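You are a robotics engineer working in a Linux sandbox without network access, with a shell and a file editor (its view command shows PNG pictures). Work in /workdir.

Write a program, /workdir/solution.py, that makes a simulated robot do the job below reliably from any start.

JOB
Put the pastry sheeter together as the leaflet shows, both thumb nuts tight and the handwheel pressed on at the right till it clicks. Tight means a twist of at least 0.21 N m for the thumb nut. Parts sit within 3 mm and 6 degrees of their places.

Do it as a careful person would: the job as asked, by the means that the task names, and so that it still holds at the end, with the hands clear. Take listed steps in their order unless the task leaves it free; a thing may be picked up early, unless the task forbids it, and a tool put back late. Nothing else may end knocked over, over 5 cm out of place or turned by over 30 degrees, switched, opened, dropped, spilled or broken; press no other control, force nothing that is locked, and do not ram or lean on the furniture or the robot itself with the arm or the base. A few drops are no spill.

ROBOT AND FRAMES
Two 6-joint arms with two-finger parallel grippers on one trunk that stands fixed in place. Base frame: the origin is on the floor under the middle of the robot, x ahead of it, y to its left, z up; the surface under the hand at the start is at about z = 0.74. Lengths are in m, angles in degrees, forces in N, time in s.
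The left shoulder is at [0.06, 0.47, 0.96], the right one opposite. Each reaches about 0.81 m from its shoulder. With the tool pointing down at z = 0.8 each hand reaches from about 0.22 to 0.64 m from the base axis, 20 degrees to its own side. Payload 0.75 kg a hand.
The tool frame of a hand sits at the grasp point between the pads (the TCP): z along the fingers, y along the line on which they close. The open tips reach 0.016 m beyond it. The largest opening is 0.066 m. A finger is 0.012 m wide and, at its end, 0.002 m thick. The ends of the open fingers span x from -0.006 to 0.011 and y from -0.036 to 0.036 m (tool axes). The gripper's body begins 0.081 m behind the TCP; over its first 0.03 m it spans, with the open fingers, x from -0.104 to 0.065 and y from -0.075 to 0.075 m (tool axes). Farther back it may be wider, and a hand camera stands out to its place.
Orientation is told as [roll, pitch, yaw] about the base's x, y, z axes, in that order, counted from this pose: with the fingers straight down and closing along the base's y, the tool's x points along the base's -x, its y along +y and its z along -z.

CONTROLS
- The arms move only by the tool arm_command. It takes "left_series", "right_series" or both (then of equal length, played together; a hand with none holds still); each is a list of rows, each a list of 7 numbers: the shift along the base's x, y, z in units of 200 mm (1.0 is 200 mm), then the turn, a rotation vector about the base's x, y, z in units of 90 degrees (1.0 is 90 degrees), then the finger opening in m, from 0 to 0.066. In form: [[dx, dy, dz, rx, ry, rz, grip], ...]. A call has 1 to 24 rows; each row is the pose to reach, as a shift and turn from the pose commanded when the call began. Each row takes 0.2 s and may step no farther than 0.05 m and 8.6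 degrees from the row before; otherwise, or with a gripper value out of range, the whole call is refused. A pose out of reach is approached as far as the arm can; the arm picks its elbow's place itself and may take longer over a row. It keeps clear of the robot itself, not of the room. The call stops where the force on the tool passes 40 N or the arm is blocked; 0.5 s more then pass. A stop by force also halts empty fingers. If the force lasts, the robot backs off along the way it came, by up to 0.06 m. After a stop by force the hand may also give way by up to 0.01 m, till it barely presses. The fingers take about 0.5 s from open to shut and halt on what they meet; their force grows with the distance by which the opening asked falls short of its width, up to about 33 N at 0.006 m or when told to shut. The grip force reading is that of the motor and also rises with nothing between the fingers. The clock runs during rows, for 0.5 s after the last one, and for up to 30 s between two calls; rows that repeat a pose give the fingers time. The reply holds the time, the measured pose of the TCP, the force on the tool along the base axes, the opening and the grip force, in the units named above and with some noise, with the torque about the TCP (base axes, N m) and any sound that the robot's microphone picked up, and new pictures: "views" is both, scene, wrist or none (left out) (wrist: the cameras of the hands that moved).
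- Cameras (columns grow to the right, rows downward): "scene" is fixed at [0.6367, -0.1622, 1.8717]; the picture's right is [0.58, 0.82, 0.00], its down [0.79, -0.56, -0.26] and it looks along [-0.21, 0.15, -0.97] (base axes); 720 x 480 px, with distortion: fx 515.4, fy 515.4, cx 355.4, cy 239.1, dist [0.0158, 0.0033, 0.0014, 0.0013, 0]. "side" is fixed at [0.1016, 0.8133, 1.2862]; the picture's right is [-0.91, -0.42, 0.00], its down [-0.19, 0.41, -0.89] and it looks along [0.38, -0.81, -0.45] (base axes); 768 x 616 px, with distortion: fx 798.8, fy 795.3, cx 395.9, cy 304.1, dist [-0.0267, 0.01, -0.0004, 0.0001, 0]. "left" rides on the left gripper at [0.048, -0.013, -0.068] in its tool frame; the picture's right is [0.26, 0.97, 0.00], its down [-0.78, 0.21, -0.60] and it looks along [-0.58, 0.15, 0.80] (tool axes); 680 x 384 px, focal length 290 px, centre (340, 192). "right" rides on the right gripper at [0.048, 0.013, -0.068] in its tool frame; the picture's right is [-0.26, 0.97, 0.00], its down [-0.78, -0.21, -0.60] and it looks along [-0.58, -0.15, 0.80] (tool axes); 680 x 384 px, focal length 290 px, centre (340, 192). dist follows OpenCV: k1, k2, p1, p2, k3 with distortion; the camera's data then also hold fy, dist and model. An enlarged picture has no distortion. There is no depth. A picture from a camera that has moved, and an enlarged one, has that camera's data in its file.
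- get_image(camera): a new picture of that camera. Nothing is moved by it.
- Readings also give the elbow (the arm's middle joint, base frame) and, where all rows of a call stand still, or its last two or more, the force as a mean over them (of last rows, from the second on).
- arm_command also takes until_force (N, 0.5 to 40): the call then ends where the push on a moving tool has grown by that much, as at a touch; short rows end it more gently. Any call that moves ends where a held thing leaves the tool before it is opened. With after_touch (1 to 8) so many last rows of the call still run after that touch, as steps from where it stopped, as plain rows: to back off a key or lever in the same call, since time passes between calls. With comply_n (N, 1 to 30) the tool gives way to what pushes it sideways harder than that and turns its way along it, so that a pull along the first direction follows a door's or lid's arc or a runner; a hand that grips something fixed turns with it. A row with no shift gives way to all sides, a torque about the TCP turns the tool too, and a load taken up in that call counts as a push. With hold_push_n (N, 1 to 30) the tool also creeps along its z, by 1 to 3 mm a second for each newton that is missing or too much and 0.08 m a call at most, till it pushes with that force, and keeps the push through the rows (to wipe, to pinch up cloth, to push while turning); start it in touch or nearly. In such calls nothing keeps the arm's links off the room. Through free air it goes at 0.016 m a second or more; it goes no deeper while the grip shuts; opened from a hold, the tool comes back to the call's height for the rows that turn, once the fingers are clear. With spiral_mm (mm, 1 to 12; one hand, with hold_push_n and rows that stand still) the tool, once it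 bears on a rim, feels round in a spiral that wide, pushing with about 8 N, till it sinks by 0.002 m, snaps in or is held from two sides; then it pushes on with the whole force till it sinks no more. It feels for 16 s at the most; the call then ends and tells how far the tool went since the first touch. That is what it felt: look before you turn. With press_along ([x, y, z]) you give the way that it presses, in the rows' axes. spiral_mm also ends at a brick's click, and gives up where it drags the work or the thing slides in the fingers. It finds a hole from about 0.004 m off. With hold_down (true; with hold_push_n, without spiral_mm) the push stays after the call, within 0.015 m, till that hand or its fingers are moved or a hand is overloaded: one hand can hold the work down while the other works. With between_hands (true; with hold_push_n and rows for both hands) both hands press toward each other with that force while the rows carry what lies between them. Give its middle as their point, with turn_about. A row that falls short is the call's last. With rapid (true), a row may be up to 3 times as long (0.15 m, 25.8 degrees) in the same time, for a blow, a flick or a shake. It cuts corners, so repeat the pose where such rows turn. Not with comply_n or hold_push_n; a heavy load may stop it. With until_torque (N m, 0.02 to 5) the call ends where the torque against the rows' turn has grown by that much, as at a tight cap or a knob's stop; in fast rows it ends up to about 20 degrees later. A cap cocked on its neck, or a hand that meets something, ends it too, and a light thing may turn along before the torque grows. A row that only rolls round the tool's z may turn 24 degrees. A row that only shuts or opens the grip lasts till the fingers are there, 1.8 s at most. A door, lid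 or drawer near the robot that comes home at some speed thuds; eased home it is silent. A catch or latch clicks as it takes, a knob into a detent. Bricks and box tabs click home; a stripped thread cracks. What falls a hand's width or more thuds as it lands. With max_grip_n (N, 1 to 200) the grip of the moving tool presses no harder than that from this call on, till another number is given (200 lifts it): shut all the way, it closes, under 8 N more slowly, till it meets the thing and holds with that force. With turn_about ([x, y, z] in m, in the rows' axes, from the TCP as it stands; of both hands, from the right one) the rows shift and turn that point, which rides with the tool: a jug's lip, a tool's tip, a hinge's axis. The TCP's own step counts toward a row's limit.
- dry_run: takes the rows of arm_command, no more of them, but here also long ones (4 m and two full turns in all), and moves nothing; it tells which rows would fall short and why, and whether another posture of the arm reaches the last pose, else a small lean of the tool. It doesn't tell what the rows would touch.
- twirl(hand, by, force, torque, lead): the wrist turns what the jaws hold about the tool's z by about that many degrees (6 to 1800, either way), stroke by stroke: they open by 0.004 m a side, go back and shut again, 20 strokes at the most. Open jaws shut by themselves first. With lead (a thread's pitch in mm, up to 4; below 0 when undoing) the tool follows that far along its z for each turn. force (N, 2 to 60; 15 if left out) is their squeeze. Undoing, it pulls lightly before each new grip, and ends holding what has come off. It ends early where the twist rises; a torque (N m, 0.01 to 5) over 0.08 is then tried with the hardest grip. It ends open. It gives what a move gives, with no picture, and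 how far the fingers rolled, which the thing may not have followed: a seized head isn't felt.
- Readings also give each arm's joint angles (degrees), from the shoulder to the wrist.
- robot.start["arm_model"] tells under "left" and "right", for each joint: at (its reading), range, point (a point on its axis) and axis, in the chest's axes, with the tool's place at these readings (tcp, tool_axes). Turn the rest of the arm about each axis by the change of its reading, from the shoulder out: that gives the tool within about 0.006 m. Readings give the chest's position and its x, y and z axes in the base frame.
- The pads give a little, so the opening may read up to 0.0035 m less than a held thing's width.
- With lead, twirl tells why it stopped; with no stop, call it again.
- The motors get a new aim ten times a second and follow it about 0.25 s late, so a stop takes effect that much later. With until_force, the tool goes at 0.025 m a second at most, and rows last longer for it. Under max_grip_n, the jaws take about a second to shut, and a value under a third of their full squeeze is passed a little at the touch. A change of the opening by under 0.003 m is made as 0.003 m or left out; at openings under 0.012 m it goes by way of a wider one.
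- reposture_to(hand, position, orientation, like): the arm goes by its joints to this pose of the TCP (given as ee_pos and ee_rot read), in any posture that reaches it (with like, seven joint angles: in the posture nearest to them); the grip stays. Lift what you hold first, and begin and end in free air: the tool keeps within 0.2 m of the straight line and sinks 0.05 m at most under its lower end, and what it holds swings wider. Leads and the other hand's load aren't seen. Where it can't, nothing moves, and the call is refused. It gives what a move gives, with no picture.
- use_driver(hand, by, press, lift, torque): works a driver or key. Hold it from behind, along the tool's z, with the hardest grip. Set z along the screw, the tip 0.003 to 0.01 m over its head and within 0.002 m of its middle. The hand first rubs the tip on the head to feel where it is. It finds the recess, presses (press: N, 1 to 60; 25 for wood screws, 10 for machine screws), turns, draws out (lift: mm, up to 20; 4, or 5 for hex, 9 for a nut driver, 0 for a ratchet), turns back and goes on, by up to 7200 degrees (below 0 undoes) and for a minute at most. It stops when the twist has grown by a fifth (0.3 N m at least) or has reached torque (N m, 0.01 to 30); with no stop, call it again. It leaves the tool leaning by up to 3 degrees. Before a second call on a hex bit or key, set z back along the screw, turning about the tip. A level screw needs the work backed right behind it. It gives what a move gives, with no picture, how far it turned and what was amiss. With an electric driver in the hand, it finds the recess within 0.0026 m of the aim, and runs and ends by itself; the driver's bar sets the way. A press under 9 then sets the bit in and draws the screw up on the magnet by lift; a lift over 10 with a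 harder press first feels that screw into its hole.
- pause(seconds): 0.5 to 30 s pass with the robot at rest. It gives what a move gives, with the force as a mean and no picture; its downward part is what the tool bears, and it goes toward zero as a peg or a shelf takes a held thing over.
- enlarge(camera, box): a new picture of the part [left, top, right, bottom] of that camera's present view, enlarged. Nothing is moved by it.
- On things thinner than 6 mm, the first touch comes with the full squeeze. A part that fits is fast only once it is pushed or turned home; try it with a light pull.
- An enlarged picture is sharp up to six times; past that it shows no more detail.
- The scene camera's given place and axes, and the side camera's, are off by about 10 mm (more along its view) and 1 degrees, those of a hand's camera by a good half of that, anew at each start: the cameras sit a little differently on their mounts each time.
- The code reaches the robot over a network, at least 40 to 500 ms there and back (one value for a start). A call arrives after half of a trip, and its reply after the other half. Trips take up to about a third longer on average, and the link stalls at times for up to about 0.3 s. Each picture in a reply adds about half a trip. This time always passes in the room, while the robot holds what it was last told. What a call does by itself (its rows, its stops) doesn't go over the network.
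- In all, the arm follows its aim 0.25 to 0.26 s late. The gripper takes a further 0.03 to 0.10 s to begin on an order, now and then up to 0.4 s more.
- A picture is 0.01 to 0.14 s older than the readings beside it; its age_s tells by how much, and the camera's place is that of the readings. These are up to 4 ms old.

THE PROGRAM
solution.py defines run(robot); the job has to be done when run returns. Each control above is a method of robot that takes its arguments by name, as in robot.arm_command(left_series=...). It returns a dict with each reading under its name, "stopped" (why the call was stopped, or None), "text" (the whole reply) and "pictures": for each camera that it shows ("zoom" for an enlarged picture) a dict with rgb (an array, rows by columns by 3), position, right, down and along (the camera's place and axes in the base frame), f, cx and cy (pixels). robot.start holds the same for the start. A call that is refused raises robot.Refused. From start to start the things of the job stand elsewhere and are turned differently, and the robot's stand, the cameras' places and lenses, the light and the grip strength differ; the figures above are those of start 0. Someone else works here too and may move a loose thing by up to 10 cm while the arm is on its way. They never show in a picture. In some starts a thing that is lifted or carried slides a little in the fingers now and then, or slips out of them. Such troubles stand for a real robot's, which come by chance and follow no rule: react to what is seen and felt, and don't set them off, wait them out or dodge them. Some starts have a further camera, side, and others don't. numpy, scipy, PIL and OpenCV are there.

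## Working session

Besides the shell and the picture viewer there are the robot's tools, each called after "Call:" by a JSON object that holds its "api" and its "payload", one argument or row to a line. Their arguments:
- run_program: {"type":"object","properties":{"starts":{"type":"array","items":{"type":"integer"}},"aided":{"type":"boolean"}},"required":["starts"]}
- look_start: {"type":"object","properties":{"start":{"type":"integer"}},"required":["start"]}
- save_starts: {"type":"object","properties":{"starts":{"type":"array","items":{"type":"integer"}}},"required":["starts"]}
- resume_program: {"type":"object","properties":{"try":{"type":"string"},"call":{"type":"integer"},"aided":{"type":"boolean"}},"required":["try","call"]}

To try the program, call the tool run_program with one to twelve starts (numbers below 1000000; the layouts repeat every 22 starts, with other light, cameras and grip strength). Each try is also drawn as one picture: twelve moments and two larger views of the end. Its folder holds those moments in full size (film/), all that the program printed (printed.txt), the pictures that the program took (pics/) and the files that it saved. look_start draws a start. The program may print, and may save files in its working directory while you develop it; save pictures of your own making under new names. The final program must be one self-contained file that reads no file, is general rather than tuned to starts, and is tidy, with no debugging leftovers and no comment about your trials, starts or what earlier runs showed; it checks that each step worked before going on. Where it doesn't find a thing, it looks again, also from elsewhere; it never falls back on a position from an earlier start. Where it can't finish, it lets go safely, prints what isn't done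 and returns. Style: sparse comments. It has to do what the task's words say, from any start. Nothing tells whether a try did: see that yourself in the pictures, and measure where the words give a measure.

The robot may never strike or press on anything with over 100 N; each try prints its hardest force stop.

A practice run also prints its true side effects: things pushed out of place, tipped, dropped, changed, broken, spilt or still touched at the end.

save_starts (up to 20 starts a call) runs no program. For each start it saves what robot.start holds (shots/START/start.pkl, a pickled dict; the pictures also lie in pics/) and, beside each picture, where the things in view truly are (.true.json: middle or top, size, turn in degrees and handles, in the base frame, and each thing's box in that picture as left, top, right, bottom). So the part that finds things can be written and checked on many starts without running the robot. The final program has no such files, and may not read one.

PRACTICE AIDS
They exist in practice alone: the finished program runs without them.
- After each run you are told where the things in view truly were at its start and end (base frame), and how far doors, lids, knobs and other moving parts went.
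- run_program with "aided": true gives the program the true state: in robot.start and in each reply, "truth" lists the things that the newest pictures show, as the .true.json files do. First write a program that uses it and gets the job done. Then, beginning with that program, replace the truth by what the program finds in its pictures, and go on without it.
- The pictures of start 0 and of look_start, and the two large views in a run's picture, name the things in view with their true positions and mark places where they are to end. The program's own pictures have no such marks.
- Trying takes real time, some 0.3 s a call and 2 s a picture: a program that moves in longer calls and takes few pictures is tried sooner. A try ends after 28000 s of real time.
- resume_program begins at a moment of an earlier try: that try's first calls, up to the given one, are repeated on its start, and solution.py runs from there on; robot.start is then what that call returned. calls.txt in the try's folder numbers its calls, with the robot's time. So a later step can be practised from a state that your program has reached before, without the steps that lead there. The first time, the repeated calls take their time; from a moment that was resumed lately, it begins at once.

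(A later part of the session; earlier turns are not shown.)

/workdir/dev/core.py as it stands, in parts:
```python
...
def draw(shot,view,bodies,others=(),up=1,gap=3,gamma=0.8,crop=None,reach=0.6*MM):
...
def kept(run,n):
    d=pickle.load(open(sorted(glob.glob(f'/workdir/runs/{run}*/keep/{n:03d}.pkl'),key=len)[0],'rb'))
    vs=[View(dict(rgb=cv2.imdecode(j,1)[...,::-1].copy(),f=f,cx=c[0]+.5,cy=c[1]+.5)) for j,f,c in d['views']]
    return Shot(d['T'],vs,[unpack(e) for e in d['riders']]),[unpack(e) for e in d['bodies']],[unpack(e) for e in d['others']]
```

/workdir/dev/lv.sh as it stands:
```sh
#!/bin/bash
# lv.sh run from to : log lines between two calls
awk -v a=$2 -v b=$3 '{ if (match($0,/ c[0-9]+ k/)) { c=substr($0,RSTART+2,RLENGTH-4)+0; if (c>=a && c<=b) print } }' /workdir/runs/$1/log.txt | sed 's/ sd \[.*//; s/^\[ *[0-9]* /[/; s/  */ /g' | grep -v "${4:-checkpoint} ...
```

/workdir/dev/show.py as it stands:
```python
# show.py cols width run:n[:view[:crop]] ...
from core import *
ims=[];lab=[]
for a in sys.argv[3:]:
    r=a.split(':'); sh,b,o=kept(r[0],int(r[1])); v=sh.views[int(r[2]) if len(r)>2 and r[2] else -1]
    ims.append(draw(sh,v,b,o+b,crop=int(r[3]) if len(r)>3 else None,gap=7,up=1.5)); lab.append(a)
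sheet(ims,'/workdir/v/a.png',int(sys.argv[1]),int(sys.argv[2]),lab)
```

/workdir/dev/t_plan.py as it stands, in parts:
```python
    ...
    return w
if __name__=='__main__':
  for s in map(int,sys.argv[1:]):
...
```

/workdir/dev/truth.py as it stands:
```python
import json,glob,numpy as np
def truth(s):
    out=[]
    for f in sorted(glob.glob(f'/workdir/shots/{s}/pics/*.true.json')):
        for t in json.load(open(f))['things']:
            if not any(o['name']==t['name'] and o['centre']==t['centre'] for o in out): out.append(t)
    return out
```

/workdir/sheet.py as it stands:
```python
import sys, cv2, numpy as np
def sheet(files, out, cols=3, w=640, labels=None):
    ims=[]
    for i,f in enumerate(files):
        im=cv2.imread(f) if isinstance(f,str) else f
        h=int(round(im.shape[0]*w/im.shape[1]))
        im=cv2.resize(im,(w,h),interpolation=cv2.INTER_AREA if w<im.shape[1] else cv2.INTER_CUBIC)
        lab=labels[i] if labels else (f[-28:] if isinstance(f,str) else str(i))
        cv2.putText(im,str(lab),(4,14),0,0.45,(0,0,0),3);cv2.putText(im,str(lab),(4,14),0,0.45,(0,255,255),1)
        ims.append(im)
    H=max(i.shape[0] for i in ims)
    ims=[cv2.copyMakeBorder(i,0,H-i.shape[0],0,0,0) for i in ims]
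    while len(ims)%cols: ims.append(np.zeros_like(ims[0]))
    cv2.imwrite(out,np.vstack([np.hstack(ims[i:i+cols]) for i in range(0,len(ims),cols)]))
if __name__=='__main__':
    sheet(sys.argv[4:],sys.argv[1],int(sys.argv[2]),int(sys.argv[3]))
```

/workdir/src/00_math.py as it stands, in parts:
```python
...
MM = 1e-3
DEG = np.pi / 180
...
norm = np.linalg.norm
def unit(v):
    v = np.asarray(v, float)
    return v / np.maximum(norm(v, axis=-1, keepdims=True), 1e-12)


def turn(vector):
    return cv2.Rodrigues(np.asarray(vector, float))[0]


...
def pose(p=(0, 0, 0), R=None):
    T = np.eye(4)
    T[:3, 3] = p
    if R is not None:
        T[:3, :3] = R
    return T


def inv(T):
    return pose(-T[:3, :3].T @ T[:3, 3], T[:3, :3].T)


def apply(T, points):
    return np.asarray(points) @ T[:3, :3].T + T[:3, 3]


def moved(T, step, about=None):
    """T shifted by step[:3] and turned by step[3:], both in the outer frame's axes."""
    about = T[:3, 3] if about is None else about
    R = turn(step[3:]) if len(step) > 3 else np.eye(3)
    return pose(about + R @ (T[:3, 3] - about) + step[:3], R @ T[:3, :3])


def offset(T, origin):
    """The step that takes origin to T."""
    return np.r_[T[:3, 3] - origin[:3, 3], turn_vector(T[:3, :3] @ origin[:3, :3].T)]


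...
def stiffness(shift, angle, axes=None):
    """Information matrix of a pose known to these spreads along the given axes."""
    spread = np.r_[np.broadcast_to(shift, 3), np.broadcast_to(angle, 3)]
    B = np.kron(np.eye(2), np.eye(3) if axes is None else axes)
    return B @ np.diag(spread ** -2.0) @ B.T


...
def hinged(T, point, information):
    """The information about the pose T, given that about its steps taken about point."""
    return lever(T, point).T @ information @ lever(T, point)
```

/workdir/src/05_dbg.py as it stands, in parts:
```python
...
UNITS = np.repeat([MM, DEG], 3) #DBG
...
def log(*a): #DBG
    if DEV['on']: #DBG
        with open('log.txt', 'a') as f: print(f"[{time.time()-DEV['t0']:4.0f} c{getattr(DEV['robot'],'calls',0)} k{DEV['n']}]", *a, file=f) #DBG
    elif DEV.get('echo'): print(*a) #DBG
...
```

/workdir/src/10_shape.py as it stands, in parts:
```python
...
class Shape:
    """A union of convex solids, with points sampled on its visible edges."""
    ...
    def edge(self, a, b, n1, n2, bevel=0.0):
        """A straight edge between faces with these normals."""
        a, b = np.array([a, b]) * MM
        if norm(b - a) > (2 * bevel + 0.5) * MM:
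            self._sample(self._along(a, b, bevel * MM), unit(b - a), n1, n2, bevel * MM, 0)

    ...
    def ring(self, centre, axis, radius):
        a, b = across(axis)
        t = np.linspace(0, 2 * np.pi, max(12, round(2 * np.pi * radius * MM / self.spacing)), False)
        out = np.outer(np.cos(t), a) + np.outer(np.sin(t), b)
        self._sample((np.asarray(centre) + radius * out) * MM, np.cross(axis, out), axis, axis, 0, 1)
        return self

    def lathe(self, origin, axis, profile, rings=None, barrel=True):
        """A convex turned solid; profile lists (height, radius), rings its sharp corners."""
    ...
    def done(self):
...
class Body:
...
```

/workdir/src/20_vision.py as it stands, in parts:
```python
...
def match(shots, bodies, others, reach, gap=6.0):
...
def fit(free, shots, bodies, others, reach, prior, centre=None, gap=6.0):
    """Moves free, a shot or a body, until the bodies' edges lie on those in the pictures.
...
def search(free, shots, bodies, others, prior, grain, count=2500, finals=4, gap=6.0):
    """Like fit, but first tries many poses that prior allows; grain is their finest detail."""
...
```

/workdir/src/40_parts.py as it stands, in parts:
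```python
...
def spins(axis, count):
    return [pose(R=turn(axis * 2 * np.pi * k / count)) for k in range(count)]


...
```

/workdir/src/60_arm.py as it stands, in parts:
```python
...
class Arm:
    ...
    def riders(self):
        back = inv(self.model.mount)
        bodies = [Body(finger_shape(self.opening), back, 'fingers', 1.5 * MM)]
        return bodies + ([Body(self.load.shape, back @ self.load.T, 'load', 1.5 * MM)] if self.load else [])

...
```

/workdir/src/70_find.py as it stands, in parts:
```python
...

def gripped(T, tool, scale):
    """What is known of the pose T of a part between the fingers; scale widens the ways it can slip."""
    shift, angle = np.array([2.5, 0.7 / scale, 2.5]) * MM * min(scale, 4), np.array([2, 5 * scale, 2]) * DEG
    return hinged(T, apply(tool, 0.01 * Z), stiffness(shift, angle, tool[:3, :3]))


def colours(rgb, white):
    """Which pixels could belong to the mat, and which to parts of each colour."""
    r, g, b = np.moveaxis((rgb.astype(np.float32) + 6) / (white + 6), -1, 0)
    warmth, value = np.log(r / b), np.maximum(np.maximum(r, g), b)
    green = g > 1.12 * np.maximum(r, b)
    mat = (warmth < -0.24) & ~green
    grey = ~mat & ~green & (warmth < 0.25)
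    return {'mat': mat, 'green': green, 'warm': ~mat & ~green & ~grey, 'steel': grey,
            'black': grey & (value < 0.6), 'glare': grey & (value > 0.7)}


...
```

```bash
cd /workdir && python3 - <<'EOF'
s=open('src/70_find.py').read()
a=s.index('def gripped'); b=s.index('def colours')
s=s[:a]+'''def gripped(T, tool, slip, settled=False):
    """What is known of the pose T of a part between the fingers; slip widens the ways it can slide."""
    play = np.array([0.6, 0.4, 0.6, 0.6, 0.6, 0.6]) * (0.33 if settled else 1) * (1 + slip) ** 0.5
    spread = np.hypot(play, [2.5 * min(slip, 4), 0, 2.5 * min(slip, 4), 0, 5 * slip, 0])
    return hinged(T, apply(tool, 0.01 * Z), stiffness(spread[:3] * MM, spread[3:] * DEG, tool[:3, :3]))


'''+s[b:]
open('src/70_find.py','w').write(s)
EOF
cat > dev/t_feel.py <<'EOF'
from core import *
import re
pat=sys.argv[1]
for run in sys.argv[2:]:
    first=False; load=None
    for l in open(f'/workdir/runs/{run}/log.txt'):
        if ' shut ' in l: first=True
        if ' feel ' not in l: continue
        n=int(re.search(r' k(\d+)\]',l).group(1))+1
        sh,(p,),o=kept(run,n); fresh,first=first,False
        if not re.search(pat,p.name): continue
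        shots=[sh]
        try:
            if pickle.load(open(f'/workdir/runs/{run}/keep/{n+1:03d}.pkl','rb'))['tag']=='witness': shots.append(kept(run,n+1)[0])
        except FileNotFoundError: pass
        tool=sh.T@sh.riders[0].T
        if fresh or load is None:
            d=np.array(l.split('[')[2].split(']')[0].split(),float)*UNITS; load=moved(inv(tool)@p.T,-d); load0=load
        start=tool@load; fits=[]
        for slip in (0,1,4):
            p.T=start; s=max(slip,0.6)
            fits.append(search(p,shots,[p],o,gripped(start,tool,slip,not fresh),0.7*MM*s**0.5,int(600*s**0.8),2,4))
        best=fits[0]
        for slip,f in zip((1,4),fits[1:]):
            if f.evidence>best.evidence+6*slip**0.5+0.03*best.count: best=f
        load=inv(tool)@best.T
        far=lambda f:norm(apply(f.T,p.kind.ends+0.0)-apply(fits[0].T,p.kind.ends),axis=1).max()/MM
        p.T=best.T; nw=sum(len(m.uv) for m in match(shots[1:],[p],o,MM,4)) if shots[1:] else '-'
        print(run[4:],n,p.name[:8],'F' if fresh else ' ',f'n{fits[0].count}/{nw} {fits[0].score:.2f}',' '.join(f'{f.evidence-fits[0].evidence:+.0f}@{far(f):.1f}' for f in fits[1:]),'SLIP' if best is not fits[0] else '',(offset(load,load0)/UNITS).round(1),flush=True)
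EOF
cd dev; export OMP_NUM_THREADS=1; (python3 t_feel.py guard 030_start42 030_start52 028_start28 028_start26 > /tmp/a.txt 2>&1 & python3 t_feel.py roller 030_start42 030_start52 > /tmp/b.txt 2>&1; wait; cat /tmp/a.txt /tmp/b.txt | sed 's/  */ /g; s/start//')
```

```text
42 166 finger g F n93/- 0.83 +2@1.1 +1@2.1 [-0.1 -0.2 -0.2 -0. -0.1 -0.1]
42 168 finger g n93/0 0.62 +2@1.5 +8@1.5 [-0. -0.1 -0.2 -0.1 -0.1 -0.2]
42 170 finger g n93/0 0.54 +6@1.5 +7@7.8 [-0.1 0. -0.2 -0.3 -0.1 -0.1]
42 172 finger g n93/0 0.50 +14@4.2 +14@4.3 SLIP [-0.2 -0. -1.8 -0.3 -2.2 -0. ]
42 175 finger g n63/2 0.68 -0@1.3 +4@5.8 [-0.2 -0. -1.8 -0.3 -2.2 -0. ]
42 177 finger g n89/22 0.64 -3@5.0 -1@5.4 [-0.1 0.1 -1.8 -0.7 -2.2 -0. ]
42 179 finger g n72/0 0.68 +10@1.5 +16@1.1 SLIP [ 0.1 0.4 -2.6 -1.1 -1.7 -0.3]
42 181 finger g n80/0 0.62 +2@1.1 +3@1.9 [ 0. 0.5 -2.7 -1.1 -1.7 -0.3]
42 184 finger g n81/0 0.59 +2@7.8 +3@5.4 [ 0. 0.6 -2.7 -1.3 -1.8 -0.2]
42 186 finger g n74/0 0.57 +3@7.1 +5@14.3 [ 0.1 0.6 -2.7 -1.2 -1.8 -0.2]
42 188 finger g n129/53 0.52 +10@5.5 +11@1.8 [ 0.1 0.4 -2.7 -1. -1.8 -0.2]
42 192 finger g n150/73 0.59 +3@8.4 +12@9.9 [ 0.2 0.4 -2.8 -1.2 -1.8 0.2]
42 194 finger g n116/38 0.57 +8@1.9 +10@2.2 [ 0.3 0.4 -2.8 -1.3 -1.9 0.2]
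42 196 finger g n114/34 0.67 -3@0.5 +0@1.4 [ 0.4 0.5 -2.8 -1.5 -1.8 0.1]
42 199 finger g n81/0 0.67 +5@1.2 +2@9.0 [ 0.3 0.5 -2.8 -1.5 -1.8 0. ]
42 201 finger g n82/0 0.62 -2@4.0 +0@6.9 [ 0.3 0.6 -2.9 -1.6 -1.9 -0. ]
42 205 finger g n98/17 0.46 +13@5.0 +16@4.8 SLIP [-0.8 0. -4.8 -0.7 -4.1 -0. ]
42 207 finger g n75/16 0.69 +4@0.9 +6@1.4 [-0.8 -0.3 -4.8 -0.2 -4. 0. ]
42 209 finger g n73/15 0.70 +8@2.1 +10@8.0 [-0.8 -0.4 -4.7 0. -3.9 0.1]
42 212 finger g n66/18 0.72 +2@0.7 +10@3.3 [-0.9 -0.2 -4.7 -0. -3.9 -0.1]
42 214 finger g n78/13 0.73 +9@6.2 +12@4.8 SLIP [-0.1 -0.4 -2. 0.3 -1.3 0.2]
42 216 finger g n103/15 0.67 +3@2.3 +6@2.8 [ 0. -0.3 -1.9 0.5 -1.2 0. ]
42 218 finger g n103/13 0.68 +2@8.2 +2@5.5 [-0. -0.3 -1.9 0.5 -1.2 0.1]
42 221 finger g n87/64 0.60 +11@10.7 +12@10.4 SLIP [-0.9 -0.2 -6.7 0.2 -5.6 0. ]
42 223 finger g n51/13 0.68 +2@6.1 +5@4.6 [-1. -0.3 -6.7 0.3 -5.6 0.1]
42 225 finger g n73/13 0.78 +1@0.3 +2@0.8 [-0.9 -0.2 -6.7 0.1 -5.6 0. ]
42 228 finger g n42/0 0.62 +12@6.2 +12@6.6 SLIP [-0.3 -0.2 -4.1 -0. -3. 0. ]
42 230 finger g n46/0 0.76 +3@9.5 +1@5.5 [-0.2 -0.1 -4.1 -0.1 -2.9 -0. ]
52 171 finger g F n143/- 0.88 +3@3.3 +6@6.6 [ 0.6 0.3 -0. 0.4 0.5 -0. ]
52 173 finger g n283/147 0.79 +38@2.4 +39@2.7 SLIP [ 3.2 0.2 -0.6 0.2 0.4 -0.2]
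52 175 finger g n238/119 0.82 +16@1.2 +16@1.4 SLIP [ 2.5 0.3 0.6 0.2 0.2 -0.4]
28 131 finger g F n134/- 0.91 +2@1.5 +3@2.2 [ 1. -0.3 0. -0.3 0.2 -0.2]
28 132 finger g n133/- 0.89 +0@0.5 +0@0.6 [ 1.1 -0.4 0. -0.3 0.3 -0.1]
28 134 finger g n105/- 0.81 +2@0.8 +3@0.6 [ 1.1 -0.4 0. -0.2 0.3 -0.1]
26 133 finger g F n83/- 0.66 +23@12.0 +34@18.3 SLIP [ 0.6 0.2 7.2 -0.1 4.3 -0.4]
26 134 finger g n128/- 0.75 +1@0.4 +3@0.8 [ 0.7 0.2 7.3 -0. 4.3 -0.4]
26 137 finger g n123/- 0.70 +0@0.8 +0@0.9 [ 0.7 0.3 7.3 -0.2 4.3 -0.4]
42 78 steel ro F n0/- 0.00 +0@0.0 +0@0.0 [ 0. 0. -0. -0. 0. 0.]
42 79 steel ro n0/- 0.00 +0@0.0 +0@0.0 [-0. -0. -0. -0. 0. 0.]
42 85 steel ro F n94/- 0.67 +5@3.1 +8@4.6 [-0.4 -0.2 0.3 -0. 0. 0.4]
42 87 steel ro n302/209 0.61 +8@1.3 +9@1.4 [-0.9 -0.2 0.3 -0. 0.2 0.4]
42 90 steel ro n210/118 0.69 +1@0.2 +0@0.1 [-1. -0.2 0.2 -0. 0.2 0.5]
42 92 steel ro n203/111 0.72 +1@0.3 +2@0.3 [-1. -0.2 0.2 -0. 0.2 0.5]
42 111 wooden r F n90/- 0.80 +9@5.4 +10@6.2 [ 0.2 0. 0.7 -0. 0.8 0.2]
42 112 wooden r n90/- 0.80 +3@1.3 +5@5.2 [ 0.1 -0. 0.6 -0. 0.8 0.2]
42 114 wooden r F n105/- 0.81 -27@3.0 +17@3.2 SLIP [-0.9 -0.4 0.5 -1.5 -0.1 -2.6]
42 116 wooden r n193/48 0.71 +1@0.2 +1@0.6 [-0.9 -0.3 0.5 -1.5 -0. -2.6]
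42 118 wooden r n195/50 0.78 +1@0.2 +2@0.3 [-0.8 -0.2 0.4 -1.5 -0.1 -2.5]
52 94 steel ro F n80/- 0.46 -3@1.3 -1@3.0 [-0.2 0. -0. -0. -0.2 -0.2]
52 96 steel ro n506/424 0.59 +52@3.3 +52@3.3 SLIP [ 0.2 -0. -1.8 0. 0.6 0. ]
52 99 steel ro n476/398 0.80 +3@0.2 +2@0.4 [-0.7 0.1 -1.2 -0. 1. -0.1]
52 101 steel ro n475/397 0.82 -0@0.1 -1@0.3 [-0.6 0.1 -1.3 -0. 1. -0.2]
52 121 wooden r F n103/- 0.88 +0@0.5 +1@0.6 [ 0.1 0.1 0.1 0.2 -0.1 -0.5]
52 123 wooden r n421/317 0.74 +13@1.3 +15@1.5 [-0.4 -0. 0.8 0.2 -0.7 -0.6]
52 125 wooden r n411/304 0.82 -8@1.6 -3@2.0 [-0.7 -0.2 1.1 0.1 -0.8 -0.6]
```

```bash
cd /workdir && dev/lv.sh 030_start52 629 657 'checkpoint\|at grasp\|shut' 110; echo; dev/lv.sh 030_start42 728 880 'checkpoint\|at grasp\|shut\|identify' 110 | grep -v "^.c7[7-9]\|^.c8[01]" | head -70
```

```text
[c630 k205] sight right wrong 0.5 score 0.72 n 144 [-0.25 -0.19 0.14 0.09 0.01 0.04]
[c633 k206] feel 0.73 n 478 scale 0.4 [-0.07 -0.3 0.45 0.04 1. -0.64]
[c634 k207] above [-1.09 -0.72 20.68 -0.21 -0.01 0.17]
[c635 k207] peck [ 0.47 0.95 13.81 0.44 -0.63 0.18]
[c637 k207] above [ 0.22 0.45 22.14 0.18 -0.03 0.07]
[c638 k207] peck [ 1.94 1.38 14.44 0.65 -0.56 0.11]
[c640 k207] above [-0.55 -0.53 20.04 0.03 -0.06 0.3 ]
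[c642 k207] sight right wrong 0.5 score 0.72 n 73 [-0.64 -0.41 0.12 0.12 0.11 0.03]
[c642 k208] feel 0.72 n 293 scale 0.4 [ 0.21 -0.28 -0.22 -0.1 2.34 -0.31]
[c643 k209] peck [ 1.3 1.75 13.38 0.35 -0.55 0. ]
[c644 k209] adrift [ 0.17 -0.55 0.95 -0.39 -0.96 0.36]
[c645 k209] above [ 0.96 -0.97 23.8 0.19 0.02 -0.23]
[c646 k209] above [ 1.37 0.11 23.08 0.38 -0.24 0.07]
[c647 k209] above [ 1.26 -0.41 20.29 -0. -0.05 -0.08]
[c648 k209] peck [ 2.48 0.94 13.23 0.27 -0.47 -0.29]
[c650 k209] above [ 0.88 0.7 21.02 0.03 -0.17 0.05]
[c651 k209] peck [ 1.73 0.86 12.19 0.35 -0.56 0.09]
[c653 k209] above [ 0.14 -0.67 20.99 -0.01 -0.21 -0.04]
[c655 k209] sight right wrong 0.5 score 0.72 n 72 [-0.77 -0.47 0.07 0.11 0.15 0.03]
[c655 k210] feel 0.77 n 280 scale 0.4 [-0.97 0.33 0.62 -0.2 1.55 0.38]
[c656 k211] peck [ 0.18 0.48 9.54 0.01 -0.08 -0.23]
[c657 k211] down 0 [ 0.38 0.96 7.17 0.72 -0.34 -0.28]

[c729 k246] sight right wrong 0.5 score 0.54 n 42 [-0.59 0.36 0.92 0.25 0.05 0.21]
[c729 k247] inspect bridge plate 0.89 n 476 [-0.76 1.8 1.04 0.2 -0.03 0.19]
[c729 k248] == left thumb nut
[c729 k248] plan left thumb nut: right g8 w28 cost 2.0 via 0 [1.6, 0.4] tilt [30, 30] open 42 rel 0 
[c732 k248] recheck thumb nut 0.57 0.57 n 153 p=[-204.2 -353.8 0.1] r=[-0.1 -0.2 -4.4] by [-1.18 -1.15 0.11]
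[c739 k249] feel 0.60 n 295 scale 1 [ 0.12 -0.17 0.48 -0.07 2.93 -0.11]
[c739 k250] plan left thumb nut: right g102 w28 cost 0.3 via 0 [0.3] tilt [27] open 42 rel 0 
[c743 k250] sight right wrong 0.5 score 0.49 n 24 [ 0.13 0.06 0.09 0.07 -0.06 0.01]
[c746 k251] sight right wrong 0.6 score 0.67 n 329 [-0.17 0.21 -0.15 -0.07 -0.07 0.07]
[c749 k252] feel 0.59 n 296 scale 8 [-0.43 0.08 -0.16 -0.28 -1.5 -0.15]
[c750 k253] above [ 1.27 -0.05 19.76 -0.14 0.02 -0.03]
[c751 k253] above [ 0.31 -0.67 18.35 -0.26 0.19 -0.23]
[c752 k253] peck [-0.13 0.43 7.42 -0.11 -0.1 -0.05]
[c753 k253] down 0 [ 0.42 0.85 6.96 0.29 -0.58 0.14]
[c758 k253] sight right wrong 0.5 score 0.74 n 71 [ 0.13 -0.04 -0.1 0.09 0.05 -0. ]
[c758 k254] inspect left thumb nut 0.57 n 284 [ 0.01 -0.04 6.21 -0.57 0.36 0. ]
[c762 k255] sight right wrong 0.6 score 0.70 n 264 [-0.52 0.15 -0.44 -0.03 -0.16 -0.06]
[c762 k256] inspect left thumb nut 0.65 n 696 [-0.48 -0.05 7.74 0.05 1.98 0. ]
[c762 k257] == left thumb nut
[c762 k257] stroke right 6.6 n 11 tilt 25 cam up False
[c764 k257] sight right wrong 0.5 score 0.63 n 40 [-0.12 -0.13 0.35 -0. -0. 0.06]
[c825 k261] feel 0.62 n 303 scale 1 [-1.1 0.19 0.04 -0.21 -3.8 -1.31]
[c825 k262] plan right thumb nut: right g102 w28 cost 0.6 via 0 [0.6] tilt [44] open 42 rel 0 
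[c829 k262] sight right wrong 0.5 score 0.77 n 93 [-0.15 0.01 0.07 -0.02 0.01 -0.08]
[c832 k263] sight right wrong 0.6 score 0.75 n 274 [-0.2 -0.3 0.86 0.07 -0.08 0.05]
[c835 k264] feel 0.58 n 306 scale 8 [ 0.2 0.97 0.54 -1.29 1.84 -3.17]
[c836 k265] above [-0.9 0.35 18.73 0.04 0.26 -0.3 ]
[c837 k265] above [ 0.29 -1.17 19.47 -0.45 -0.02 0.12]
[c838 k265] peck [ 1.58 -0.09 15.01 -0.17 -1.13 0.26]
[c840 k265] above [-0.06 -0.44 20.19 -0.03 -0.15 0.12]
[c841 k265] peck [ 1.04 -0.23 14.35 0.13 -0.73 0.04]
[c843 k265] above [ 0.9 -1.57 20.26 -0.4 -0.12 -0.21]
[c845 k265] sight right wrong 0.5 score 0.65 n 88 [-0.35 -0.08 0.93 -0.06 -0.07 -0.03]
[c845 k266] feel 0.60 n 308 scale 0.4 [ 0.51 0.63 0.03 0.77 1.06 -3.6 ]
[c846 k267] above [ 0.5 0.82 21.01 -0.07 -0.06 0.11]
[c847 k267] peck [ 2.1 1.32 15.66 0.5 -1.15 0.27]
[c849 k267] above [-0.15 0.33 19.97 0.13 -0.21 0.29]
[c850 k267] peck [ 1.03 -0.27 14.62 0.1 -0.89 0.18]
[c852 k267] above [-0.49 -0.53 19.81 -0.04 0.13 0.11]
[c853 k267] peck [ 0.57 -0.59 13.51 -0.02 -0.66 0.15]
[c855 k267] above [ 0.32 -0.55 19.55 0.06 -0.09 -0.27]
[c857 k267] sight right wrong 0.5 score 0.61 n 109 [-0.33 0.09 0.78 -0.11 -0.01 -0.1 ]
[c857 k268] feel 0.61 n 314 scale 0.4 [-0.12 -0.01 0.2 0.6 -0.3 -1.42]
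[c858 k269] above [ 0.3 0.3 20.52 0.15 -0.04 0.24]
[c859 k269] above [-0.04 0.57 20.5 -0.01 -0.01 0.12]
[c860 k269] peck [ 1.35 -0.15 14.3 -0.01 -0.8 0.06]
[c861 k269] TROUBLE the right thumb nut has turned in the fingers
[c861 k269] == right thumb nut
[c863 k269] feel 0.55 n 297 scale 8 [-0.32 0.01 -0.24 0.01 -1.34 -0.04]
[c863 k270] plan right thumb nut: right g102 w28 cost 0.6 via 0 [0.6] tilt [43] open 42 rel 0 
[c869 k270] sight right wrong 0.5 score 0.63 n 179 [ 0.11 0.83 0.1 -0.16 0.07 0.01]
[c869 k271] feel 0.60 n 304 scale 0.4 [-0.27 -0.68 0.13 1.22 -0.38 1.73]
[c870 k272] above [-0.34 -0.57 19.43 -0.21 0.17 -0.02]
[c871 k272] peck [ 0.18 0.35 7.4 -0.06 -0.35 0.26]
[c872 k272] down 0 [ 0.27 0.65 7.08 0.74 -0.69 0.4 ]
[c877 k272] sight right wrong 0.6 score 0.59 n 257 [ 0.38 0.54 0.92 -0.15 -0.01 0.06]
[c877 k273] inspect right thumb nut 0.59 n 317 [ 0.66 -0.56 9.22 -2.64 -1.06 0. ]
[c877 k274] == right thumb nut
[c877 k274] stroke right 8.6 n 11 tilt 5 cam up True
[c880 k274] sight right wrong 0.5 score 0.00 n 2 [0. 0. 0. 0. 0. 0.]
```

```bash
cd /workdir/dev; python3 show.py 3 500 030_start42:265:1:20 030_start52:207:1:20 030_start52:196:1:20 030_start52:221:1:20 030_start42:274:1:20 030_start52:232:1:20
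```

```text
(no output)
```

View /workdir/v/a.png

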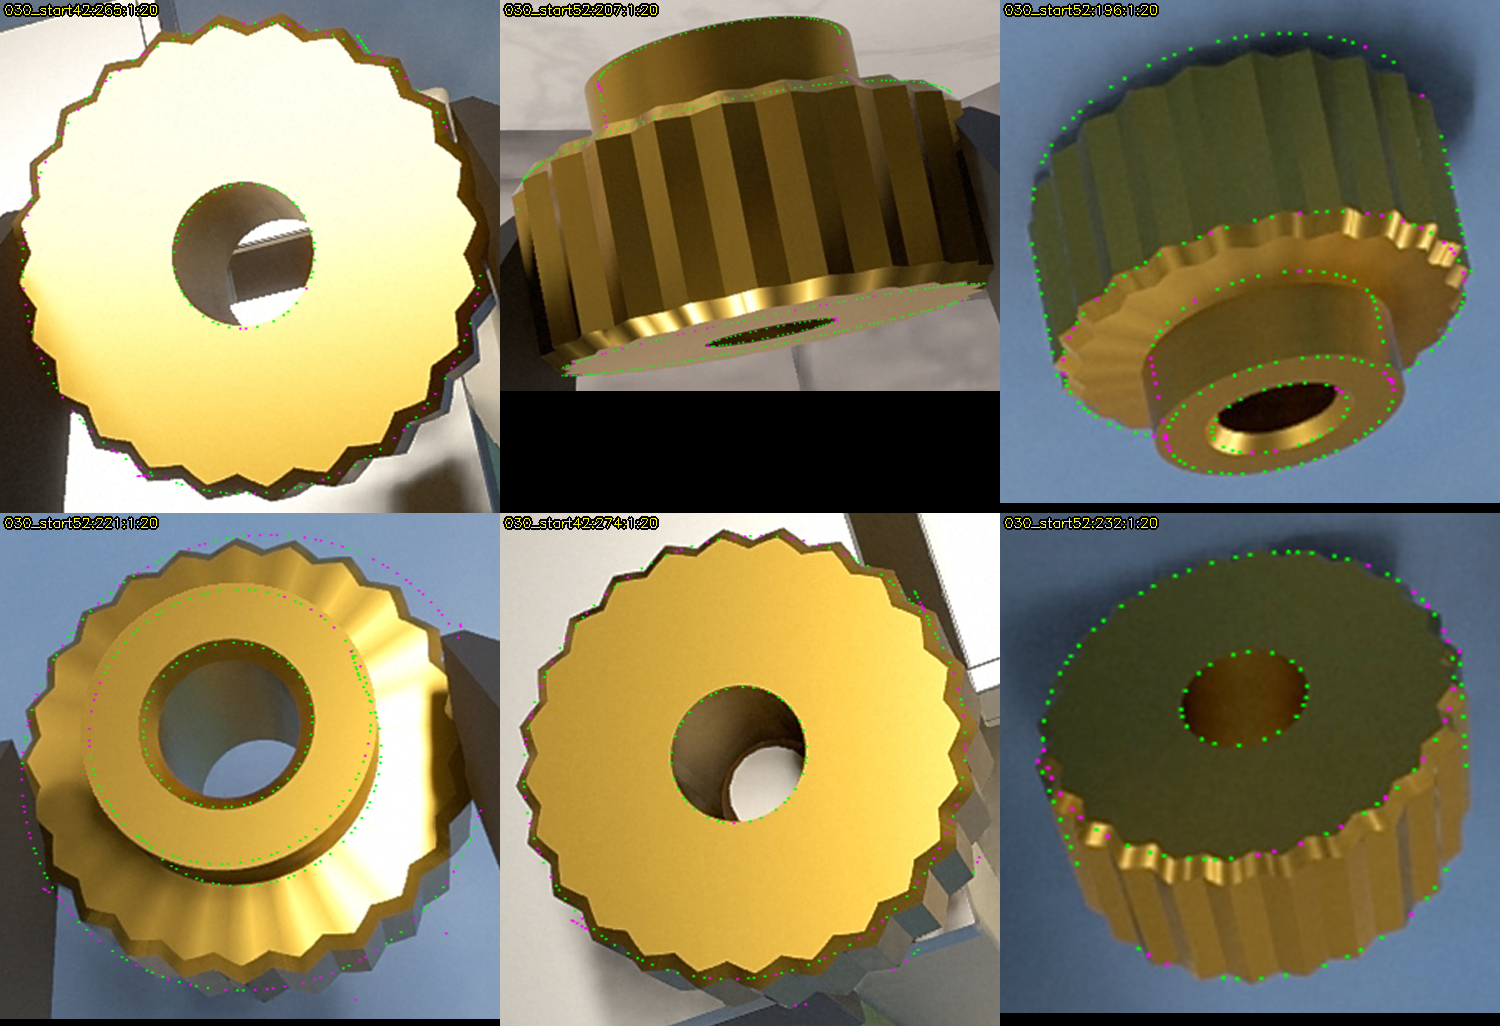

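```bash
cd /workdir; cat src/10_shape.py | sed -n 1,140p
```

```text
# ---------------------------------------------------------------- shapes

class Shape:
    """A union of convex solids, with points sampled on its visible edges."""

    def __init__(self, spacing=0.7, rough=0.2):
        self.spacing, self.rough = spacing * MM, rough * MM
        self.planes, self.corners, self.samples = [], [], []

    def solid(self, points):
        points = np.asarray(points, float) * MM
        hull = ConvexHull(points)
        planes = hull.equations
        _, first = np.unique(np.round(planes, 4) + 0.0, axis=0, return_index=True)
        self.planes.append(planes[first])
        self.corners.append(points[hull.vertices])
        return hull

    def _sample(self, P, tangent, n1, n2, radius, kind):
        n = len(P)
        columns = [P] + [np.broadcast_to(v, (n, 3)) for v in (tangent, n1, n2)]
        self.samples.append(np.column_stack(columns + [np.full(n, radius), np.full(n, kind)]))

    def _along(self, a, b, trim=0.0):
        length = norm(b - a) - 2 * trim
        n = max(1, round(length / self.spacing))
        return a + np.outer(trim + (np.arange(n) + 0.5) / n * length, unit(b - a))

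    def edge(self, a, b, n1, n2, bevel=0.0):
        """A straight edge between faces with these normals."""
        a, b = np.array([a, b]) * MM
        if norm(b - a) > (2 * bevel + 0.5) * MM:
            self._sample(self._along(a, b, bevel * MM), unit(b - a), n1, n2, bevel * MM, 0)

    def hull(self, points, bevel=0.0):
        hull = self.solid(points)
        normals = hull.equations[:, :3]
        for i, (face, others) in enumerate(zip(hull.simplices, hull.neighbors)):
            for k, j in enumerate(others):
                if j > i and normals[i] @ normals[j] < 0.97:
                    self.edge(*hull.points[np.delete(face, k)] / MM, normals[i], normals[j], bevel)
        return self

    def box(self, x, y, z, bevel=0.0):
        return self.hull(list(itertools.product(x, y, z)), bevel)

    def prism(self, axis, ends, outline):
        return self.hull([np.insert(np.array(p, float), axis, e) for p in outline for e in ends])

    def ring(self, centre, axis, radius):
        a, b = across(axis)
        t = np.linspace(0, 2 * np.pi, max(12, round(2 * np.pi * radius * MM / self.spacing)), False)
        out = np.outer(np.cos(t), a) + np.outer(np.sin(t), b)
        self._sample((np.asarray(centre) + radius * out) * MM, np.cross(axis, out), axis, axis, 0, 1)
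        return self

    def lathe(self, origin, axis, profile, rings=None, barrel=True):
        """A convex turned solid; profile lists (height, radius), rings its sharp corners."""
        a, b = across(axis)
        t = np.arange(12) * np.pi / 6
        out = np.outer(np.cos(t), a) + np.outer(np.sin(t), b)
        centres = [np.asarray(origin) + h * axis for h, _ in profile]
        self.solid(np.vstack([c + r * out for c, (_, r) in zip(centres, profile)]))
        for i in range(len(profile)) if rings is None else rings:
            self.ring(centres[i], axis, profile[i][1])
        for i in range(len(profile) - 1):
            if barrel and profile[i][1] == profile[i + 1][1]:
                self._sample(self._along(centres[i] * MM, centres[i + 1] * MM), axis, a, b,
                             profile[i][1] * MM, 2)
        return self

    def done(self):
        most = max(len(p) for p in self.planes)
        self.faces = np.array([np.vstack([p] + [p[:1]] * (most - len(p))) for p in self.planes])
        self.low = np.array([c.min(0) for c in self.corners])
        self.high = np.array([c.max(0) for c in self.corners])
        self.vertices = np.vstack(self.corners)
        self.centre = (self.low.min(0) + self.high.max(0)) / 2
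        self.radius = norm(self.vertices - self.centre, axis=1).max()
        self.edges = np.zeros((0, 14))
        if self.samples:
            edges = np.vstack(self.samples)
            self.edges = edges[(edges[:, 13] > 0) | self._creased(edges)]
        self.rank = np.arange(len(self.edges)) * 0.618034 % 1
        # The few edges across a slender part tell as much as its long sides.
        size = np.ptp(self.vertices, axis=0)
        if size[1] > 3 * max(size[0], size[2]):
            self.rank *= np.where(np.abs(self.edges[:, 4]) > 0.9, 2, 0.6)
        return self

    def _creased(self, edges):
        """False for seams, where solids meet flush, and for buried edges."""
        P, a = edges[:, :3], edges[:, 6:9]
        b = np.cross(edges[:, 3:6], a)
        inside = sum(self.distance(P + 0.15 * MM * (np.cos(t) * a + np.sin(t) * b)) < 0
                     for t in (np.arange(16) + 0.5) * np.pi / 8)
        return (inside != 8) & (inside < 15)

    def distance(self, P):
        """Signed distance of points from the shape, a little short near its corners."""
        best = np.full(len(P), 1.0)
        for planes in self.planes:
            best = np.minimum(best, (P @ planes[:, :3].T + planes[:, 3]).max(1))
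        return best

    def hides(self, eye, P, margin):
        """Which points the shape, grown by margin, covers as seen from eye."""
        hidden = np.zeros(len(P), bool)
        rays = P - eye
        length = norm(rays, axis=1)
        centres, radii = (self.low + self.high) / 2 - eye, norm(self.high - self.low, axis=1) / 2
        ahead = (rays / length[:, None]) @ centres.T
        miss = (centres ** 2).sum(1) - ahead ** 2
        point, solid = np.nonzero((miss < (radii + 2 * abs(margin)) ** 2)
                                  & (ahead - radii < length[:, None]))
        if len(point):
            faces = self.faces[solid]
            slope = np.einsum('nkj,nj->nk', faces[..., :3], rays[point])
            slope[np.abs(slope) < 1e-12] = 1e-12
            t = -(faces[..., :3] @ eye + faces[..., 3] - margin) / slope
            enter = np.where(slope < 0, t, 0).max(1)
            leave = np.where(slope > 0, t, 1).min(1)
            hidden[point[(enter < leave) & (enter < 1 - 2.5 * max(margin, 0) / length[point])]] = True
        return hidden

    def outline(self, eye, share=1.0):
        """Edge points as they appear from eye: place, direction, and a point to test for cover."""
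        e = self.edges[self.rank < min(share, 1)]
        sharp = e[e[:, 13] == 0]
        P, t, n1, n2, r = sharp[:, :3], sharp[:, 3:6], sharp[:, 6:9], sharp[:, 9:12], sharp[:, 12:13]
        sight = unit(eye - P)
        f1, f2 = (n1 * sight).sum(1), (n2 * sight).sum(1)
        ridge = (n1 + n2) / (1 + (n1 * n2).sum(1))[:, None]
        side = unit(np.cross(t, sight))
        side *= np.sign((side * ridge).sum(1))[:, None]
        seen = P + r * (np.where((f1 * f2 < 0)[:, None], side, unit(ridge)) - ridge)
        front = np.maximum(f1, f2) > 0
        rings, barrels = e[e[:, 13] == 1], e[e[:, 13] == 2]
        side = unit(np.cross(barrels[:, 3:6], eye - barrels[:, :3])) * barrels[:, 12:13]
        rest = [rings[:, :3], barrels[:, :3] + side, barrels[:, :3] - side]
```

```bash
cd /workdir/dev; cat > t_nut.py <<'EOF'
from core import *
def toothed(tip=15,root=14.2,cr=0.7,cz=0.7,hub=8.5,hole=4.35,lead=5.1,z0=6):
    s=Shape(0.3,0.12).lathe((0,0,0),Z,[(0,hub),(z0,hub)])
    s.lathe((0,0,0),Z,[(z0,root-cr),(z0+cz,root),(18-cz,root),(18,root-cr)],rings=[],barrel=False)
    rim=np.array([T[:3,0] for T in spins(Z,48)]); r=np.resize([tip,root],48)[:,None]
    for k in range(48):
        a,b=r[k-1]*rim[k-1],r[k]*rim[k]; out=unit(np.cross(b-a,Z)); c=r[k-47]*rim[k-47]
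        for z,face in ((z0,-Z),(18,Z)):
            s.edge(a-cr*rim[k-1]+z*Z,b-cr*rim[k]+z*Z,face,unit(face+out))
            s.edge(a+z*Z-cz*face,b+z*Z-cz*face,out,unit(face+out))
        if k%2==0: s.edge(b+(z0+3)*Z,b+15*Z,out,unit(np.cross(c-b,Z)))
    return s.ring((0,0,18),Z,hole).ring((0,0,0),Z,lead).done()
def refit(shape,sh,T,o,spin=(0,)):
    best=None; a=T[:3,2]; cov=np.diag(np.repeat([1.5*MM,4*DEG],3)**2)
    for d in spin:
        b=Body(shape,T@pose(R=turn(Z*d*DEG)))
        for _ in range(2): f=fit(b,[sh],[b],o,0.6*MM if len(spin)==1 else 1*MM,np.linalg.inv(cov),gap=4)
        if best is None or f.evidence>best.evidence: best=f
    return best
if __name__=='__main__':
    print([t['size'] for t in truth(0) if 'nut' in t['name']])
    data=[]
    for run,n in (('030_start42',265),('030_start52',207),('030_start52',196),('030_start52',221),('030_start42',274),('030_start52',232),('030_start52',192),('030_start52',230)):
        sh,(p,),o=kept(run,n); sh.views=sh.views[1:]; f=refit(toothed(),sh,p.T,[],(-5,-2.5,0,2.5,5,7.5)); f=refit(toothed(),sh,f.T,[],(0,0)); data.append([sh,f.T]); print(n,round(f.score,2),f.count,offset(f.T,p.T)/UNITS)
    P=dict(root=14.2,cr=0.7,cz=0.7,hub=8.5,hole=4.35,lead=5.1,z0=6)
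    def total(P,save=False):
        s=toothed(**P); fs=[refit(s,sh,T,[]) for sh,T in data]
        if save:
            for d,f in zip(data,fs): d[1]=f.T
        return np.mean([f.score for f in fs])
    for step in (0.3,0.15,0.1,0.05):
        for k in P:
            v=[total({**P,k:P[k]+d*step}) for d in (-1,0,1)]; P[k]=round(P[k]+(np.argmax(v)-1)*step,2)
        print(P,total(P,True),flush=True)
    s=toothed(**P); sheet([draw(sh,sh.views[0],[Body(s,T)],[],crop=20,gap=7,up=1.5) for sh,T in data[:4]],'/workdir/v/a.png',4,380,['']*4)
EOF
OMP_NUM_THREADS=1 python3 t_nut.py 2>&1 | sed 's/np.float64//g'
```

```text
[[0.029, 0.029, 0.018], [0.029, 0.029, 0.018]]
265 0.81 568 [ 0.86  1.22 -1.49  2.6  -0.9   7.79]
207 0.62 1012 [ 0.85  0.69 -0.12  1.47 -1.53 -5.21]
196 0.42 643 [ 0.06 -0.06 -0.04 -0.06  0.28 -9.62]
221 0.5 815 [-0.9   2.07 -6.11 -0.16  4.61 -4.61]
274 0.76 763 [-0.48  1.09 -2.12  1.12  1.08 12.33]
232 0.64 427 [-0.17 -0.36 -0.63  1.36  2.48 -0.59]
192 0.64 1011 [-0.53  1.22 -0.16  1.86  0.74  1.31]
230 0.53 709 [-0.15  0.42 -3.7   2.13  1.75 -4.84]
{'root': (14.2), 'cr': (1.0), 'cz': (1.0), 'hub': (8.8), 'hole': (4.35), 'lead': (5.4), 'z0': (5.7)} 0.772018635139126
{'root': (14.2), 'cr': (1.0), 'cz': (1.0), 'hub': (8.95), 'hole': (4.35), 'lead': (5.4), 'z0': (5.55)} 0.8183164409372234
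{'root': (14.2), 'cr': (0.9), 'cz': (1.0), 'hub': (9.05), 'hole': (4.35), 'lead': (5.4), 'z0': (5.45)} 0.8296940635644099
{'root': (14.2), 'cr': (0.95), 'cz': (1.05), 'hub': (9.0), 'hole': (4.35), 'lead': (5.35), 'z0': (5.45)} 0.8323956619462175
```

View /workdir/v/a.png

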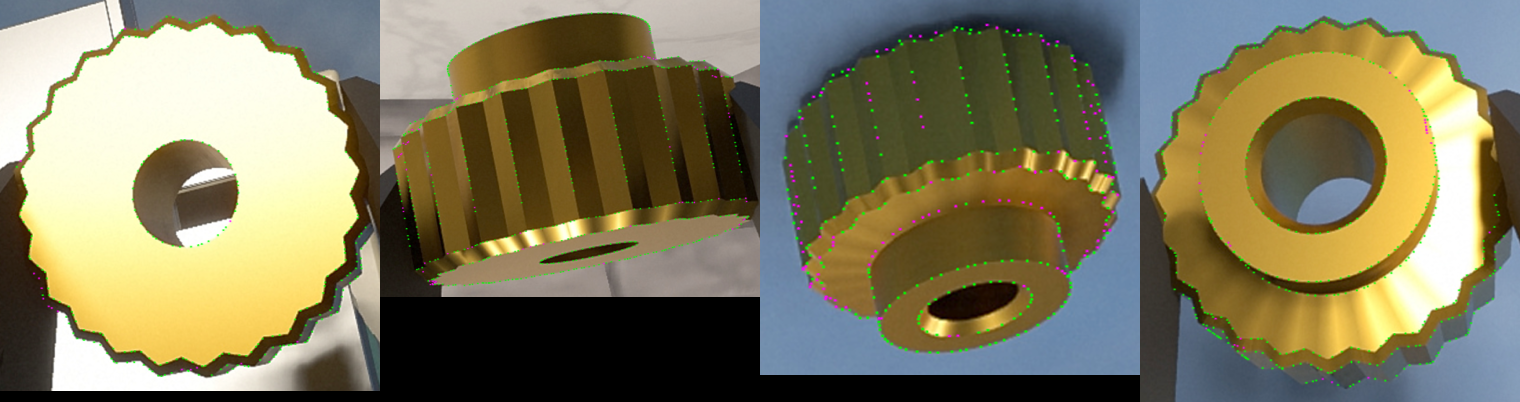

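```bash
cd /workdir/dev; python3 - <<'EOF'
s=open('t_nut.py').read()
s=s.replace("tip=15,root=14.2,cr=0.7,cz=0.7,hub=8.5,hole=4.35,lead=5.1,z0=6","tip=15,root=14.2,cr=0.95,cz=1.0,hub=9,hole=4.35,lead=5.35,z0=5.5,hz=5.2,H=18")
s=s.replace("[(0,hub),(z0,hub)]","[(0,hub),(hz,hub)]").replace("(18-cz,root),(18,root-cr)","(H-cz,root),(H,root-cr)").replace("(18,Z))","(H,Z))").replace("(0,0,18)","(0,0,H)")
s=s.replace("P=dict(root=14.2,cr=0.7,cz=0.7,hub=8.5,hole=4.35,lead=5.1,z0=6)","P=dict(H=18,z0=5.5,hz=5.2,cz=1.0,cr=0.95,hub=9)")
s=s[:s.index("    s=toothed(**P); sheet")]+'''    import re
    s=toothed(**P)
    for f in sorted(glob.glob('/workdir/runs/0[23][0-9]_*/log.txt')):
        for l in open(f):
            if 'recheck thumb' in l:
                n=int(re.search(r' k(\\d+)\\]',l).group(1))+1; sh,(p,),o=kept(f.split('/')[-2],n); sh.views=sh.views[1:]
                g=refit(s,sh,p.T,[],(-5,-2.5,0,2.5,5,7.5))
                for _ in range(3): g=refit(s,sh,g.T,[],(0,0))
                if g.score>0.7: print(f.split('/')[-2],n,round(g.score,2),(apply(g.T,0.009*Z)/MM).round(1),g.T[2,2].round(3),round(norm(sh.T[:3,3]-g.T[:3,3])/MM))
'''
open('t_nut.py','w').write(s)
EOF
OMP_NUM_THREADS=1 python3 t_nut.py 2>&1 | sed 's/np.float64//g' | tail -n +10
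```

```text
{'H': (18.0), 'z0': (5.5), 'hz': (5.2), 'cz': (1.0), 'cr': (0.95), 'hub': (9.0)} 0.8385066963184364
{'H': (18.0), 'z0': (5.5), 'hz': (5.05), 'cz': (1.0), 'cr': (0.95), 'hub': (9.0)} 0.8389683705584894
{'H': (18.0), 'z0': (5.5), 'hz': (4.95), 'cz': (1.0), 'cr': (0.95), 'hub': (9.0)} 0.8395733650111161
{'H': (17.95), 'z0': (5.5), 'hz': (4.95), 'cz': (1.0), 'cr': (0.95), 'hub': (9.0)} 0.8399905639017168
022_start0 50 0.76 [-161.4 -298.7    9.1] 1.0 143
022_start12 50 0.7 [-153.1 -322.4    8.9] 1.0 143
025_start19 48 0.75 [-196.1 -260.2    8.2] 1.0 131
028_start26 150 0.88 [-189.2 -316.2    8.4] 1.0 156
028_start28 171 0.85 [-196.2 -424.2    8.7] 1.0 147
030_start42 249 0.8 [-204.1 -354.1    8.4] 1.0 155
030_start42 261 0.76 [-152.  -390.9    8.9] 1.0 155
030_start52 195 0.8 [ -75.7 -309.     2.4] 0.997 147
030_start52 197 0.84 [ -75.6 -309.8    3.4] 1.0 147
030_start52 199 0.81 [ -75.1 -309.9    8.3] -1.0 126
030_start52 200 0.78 [ -74.8 -310.1    2.7] 0.997 157
030_start52 202 0.78 [ -75.  -310.2    2.8] 0.999 148
030_start52 203 0.71 [-160.6 -425.1    9.3] 1.0 126
030_start52 220 0.8 [ -75.5 -310.1    8.5] -1.0 128
030_start52 223 0.76 [  24.9 -368.8   14.5] -0.001 126
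030_start52 224 0.73 [  25.  -369.    14.4] 0.0 133
030_start52 229 0.82 [  30.8 -210.7    8.4] -1.0 129
030_start52 232 0.71 [  33.3 -359.    14.5] -0.005 128
```

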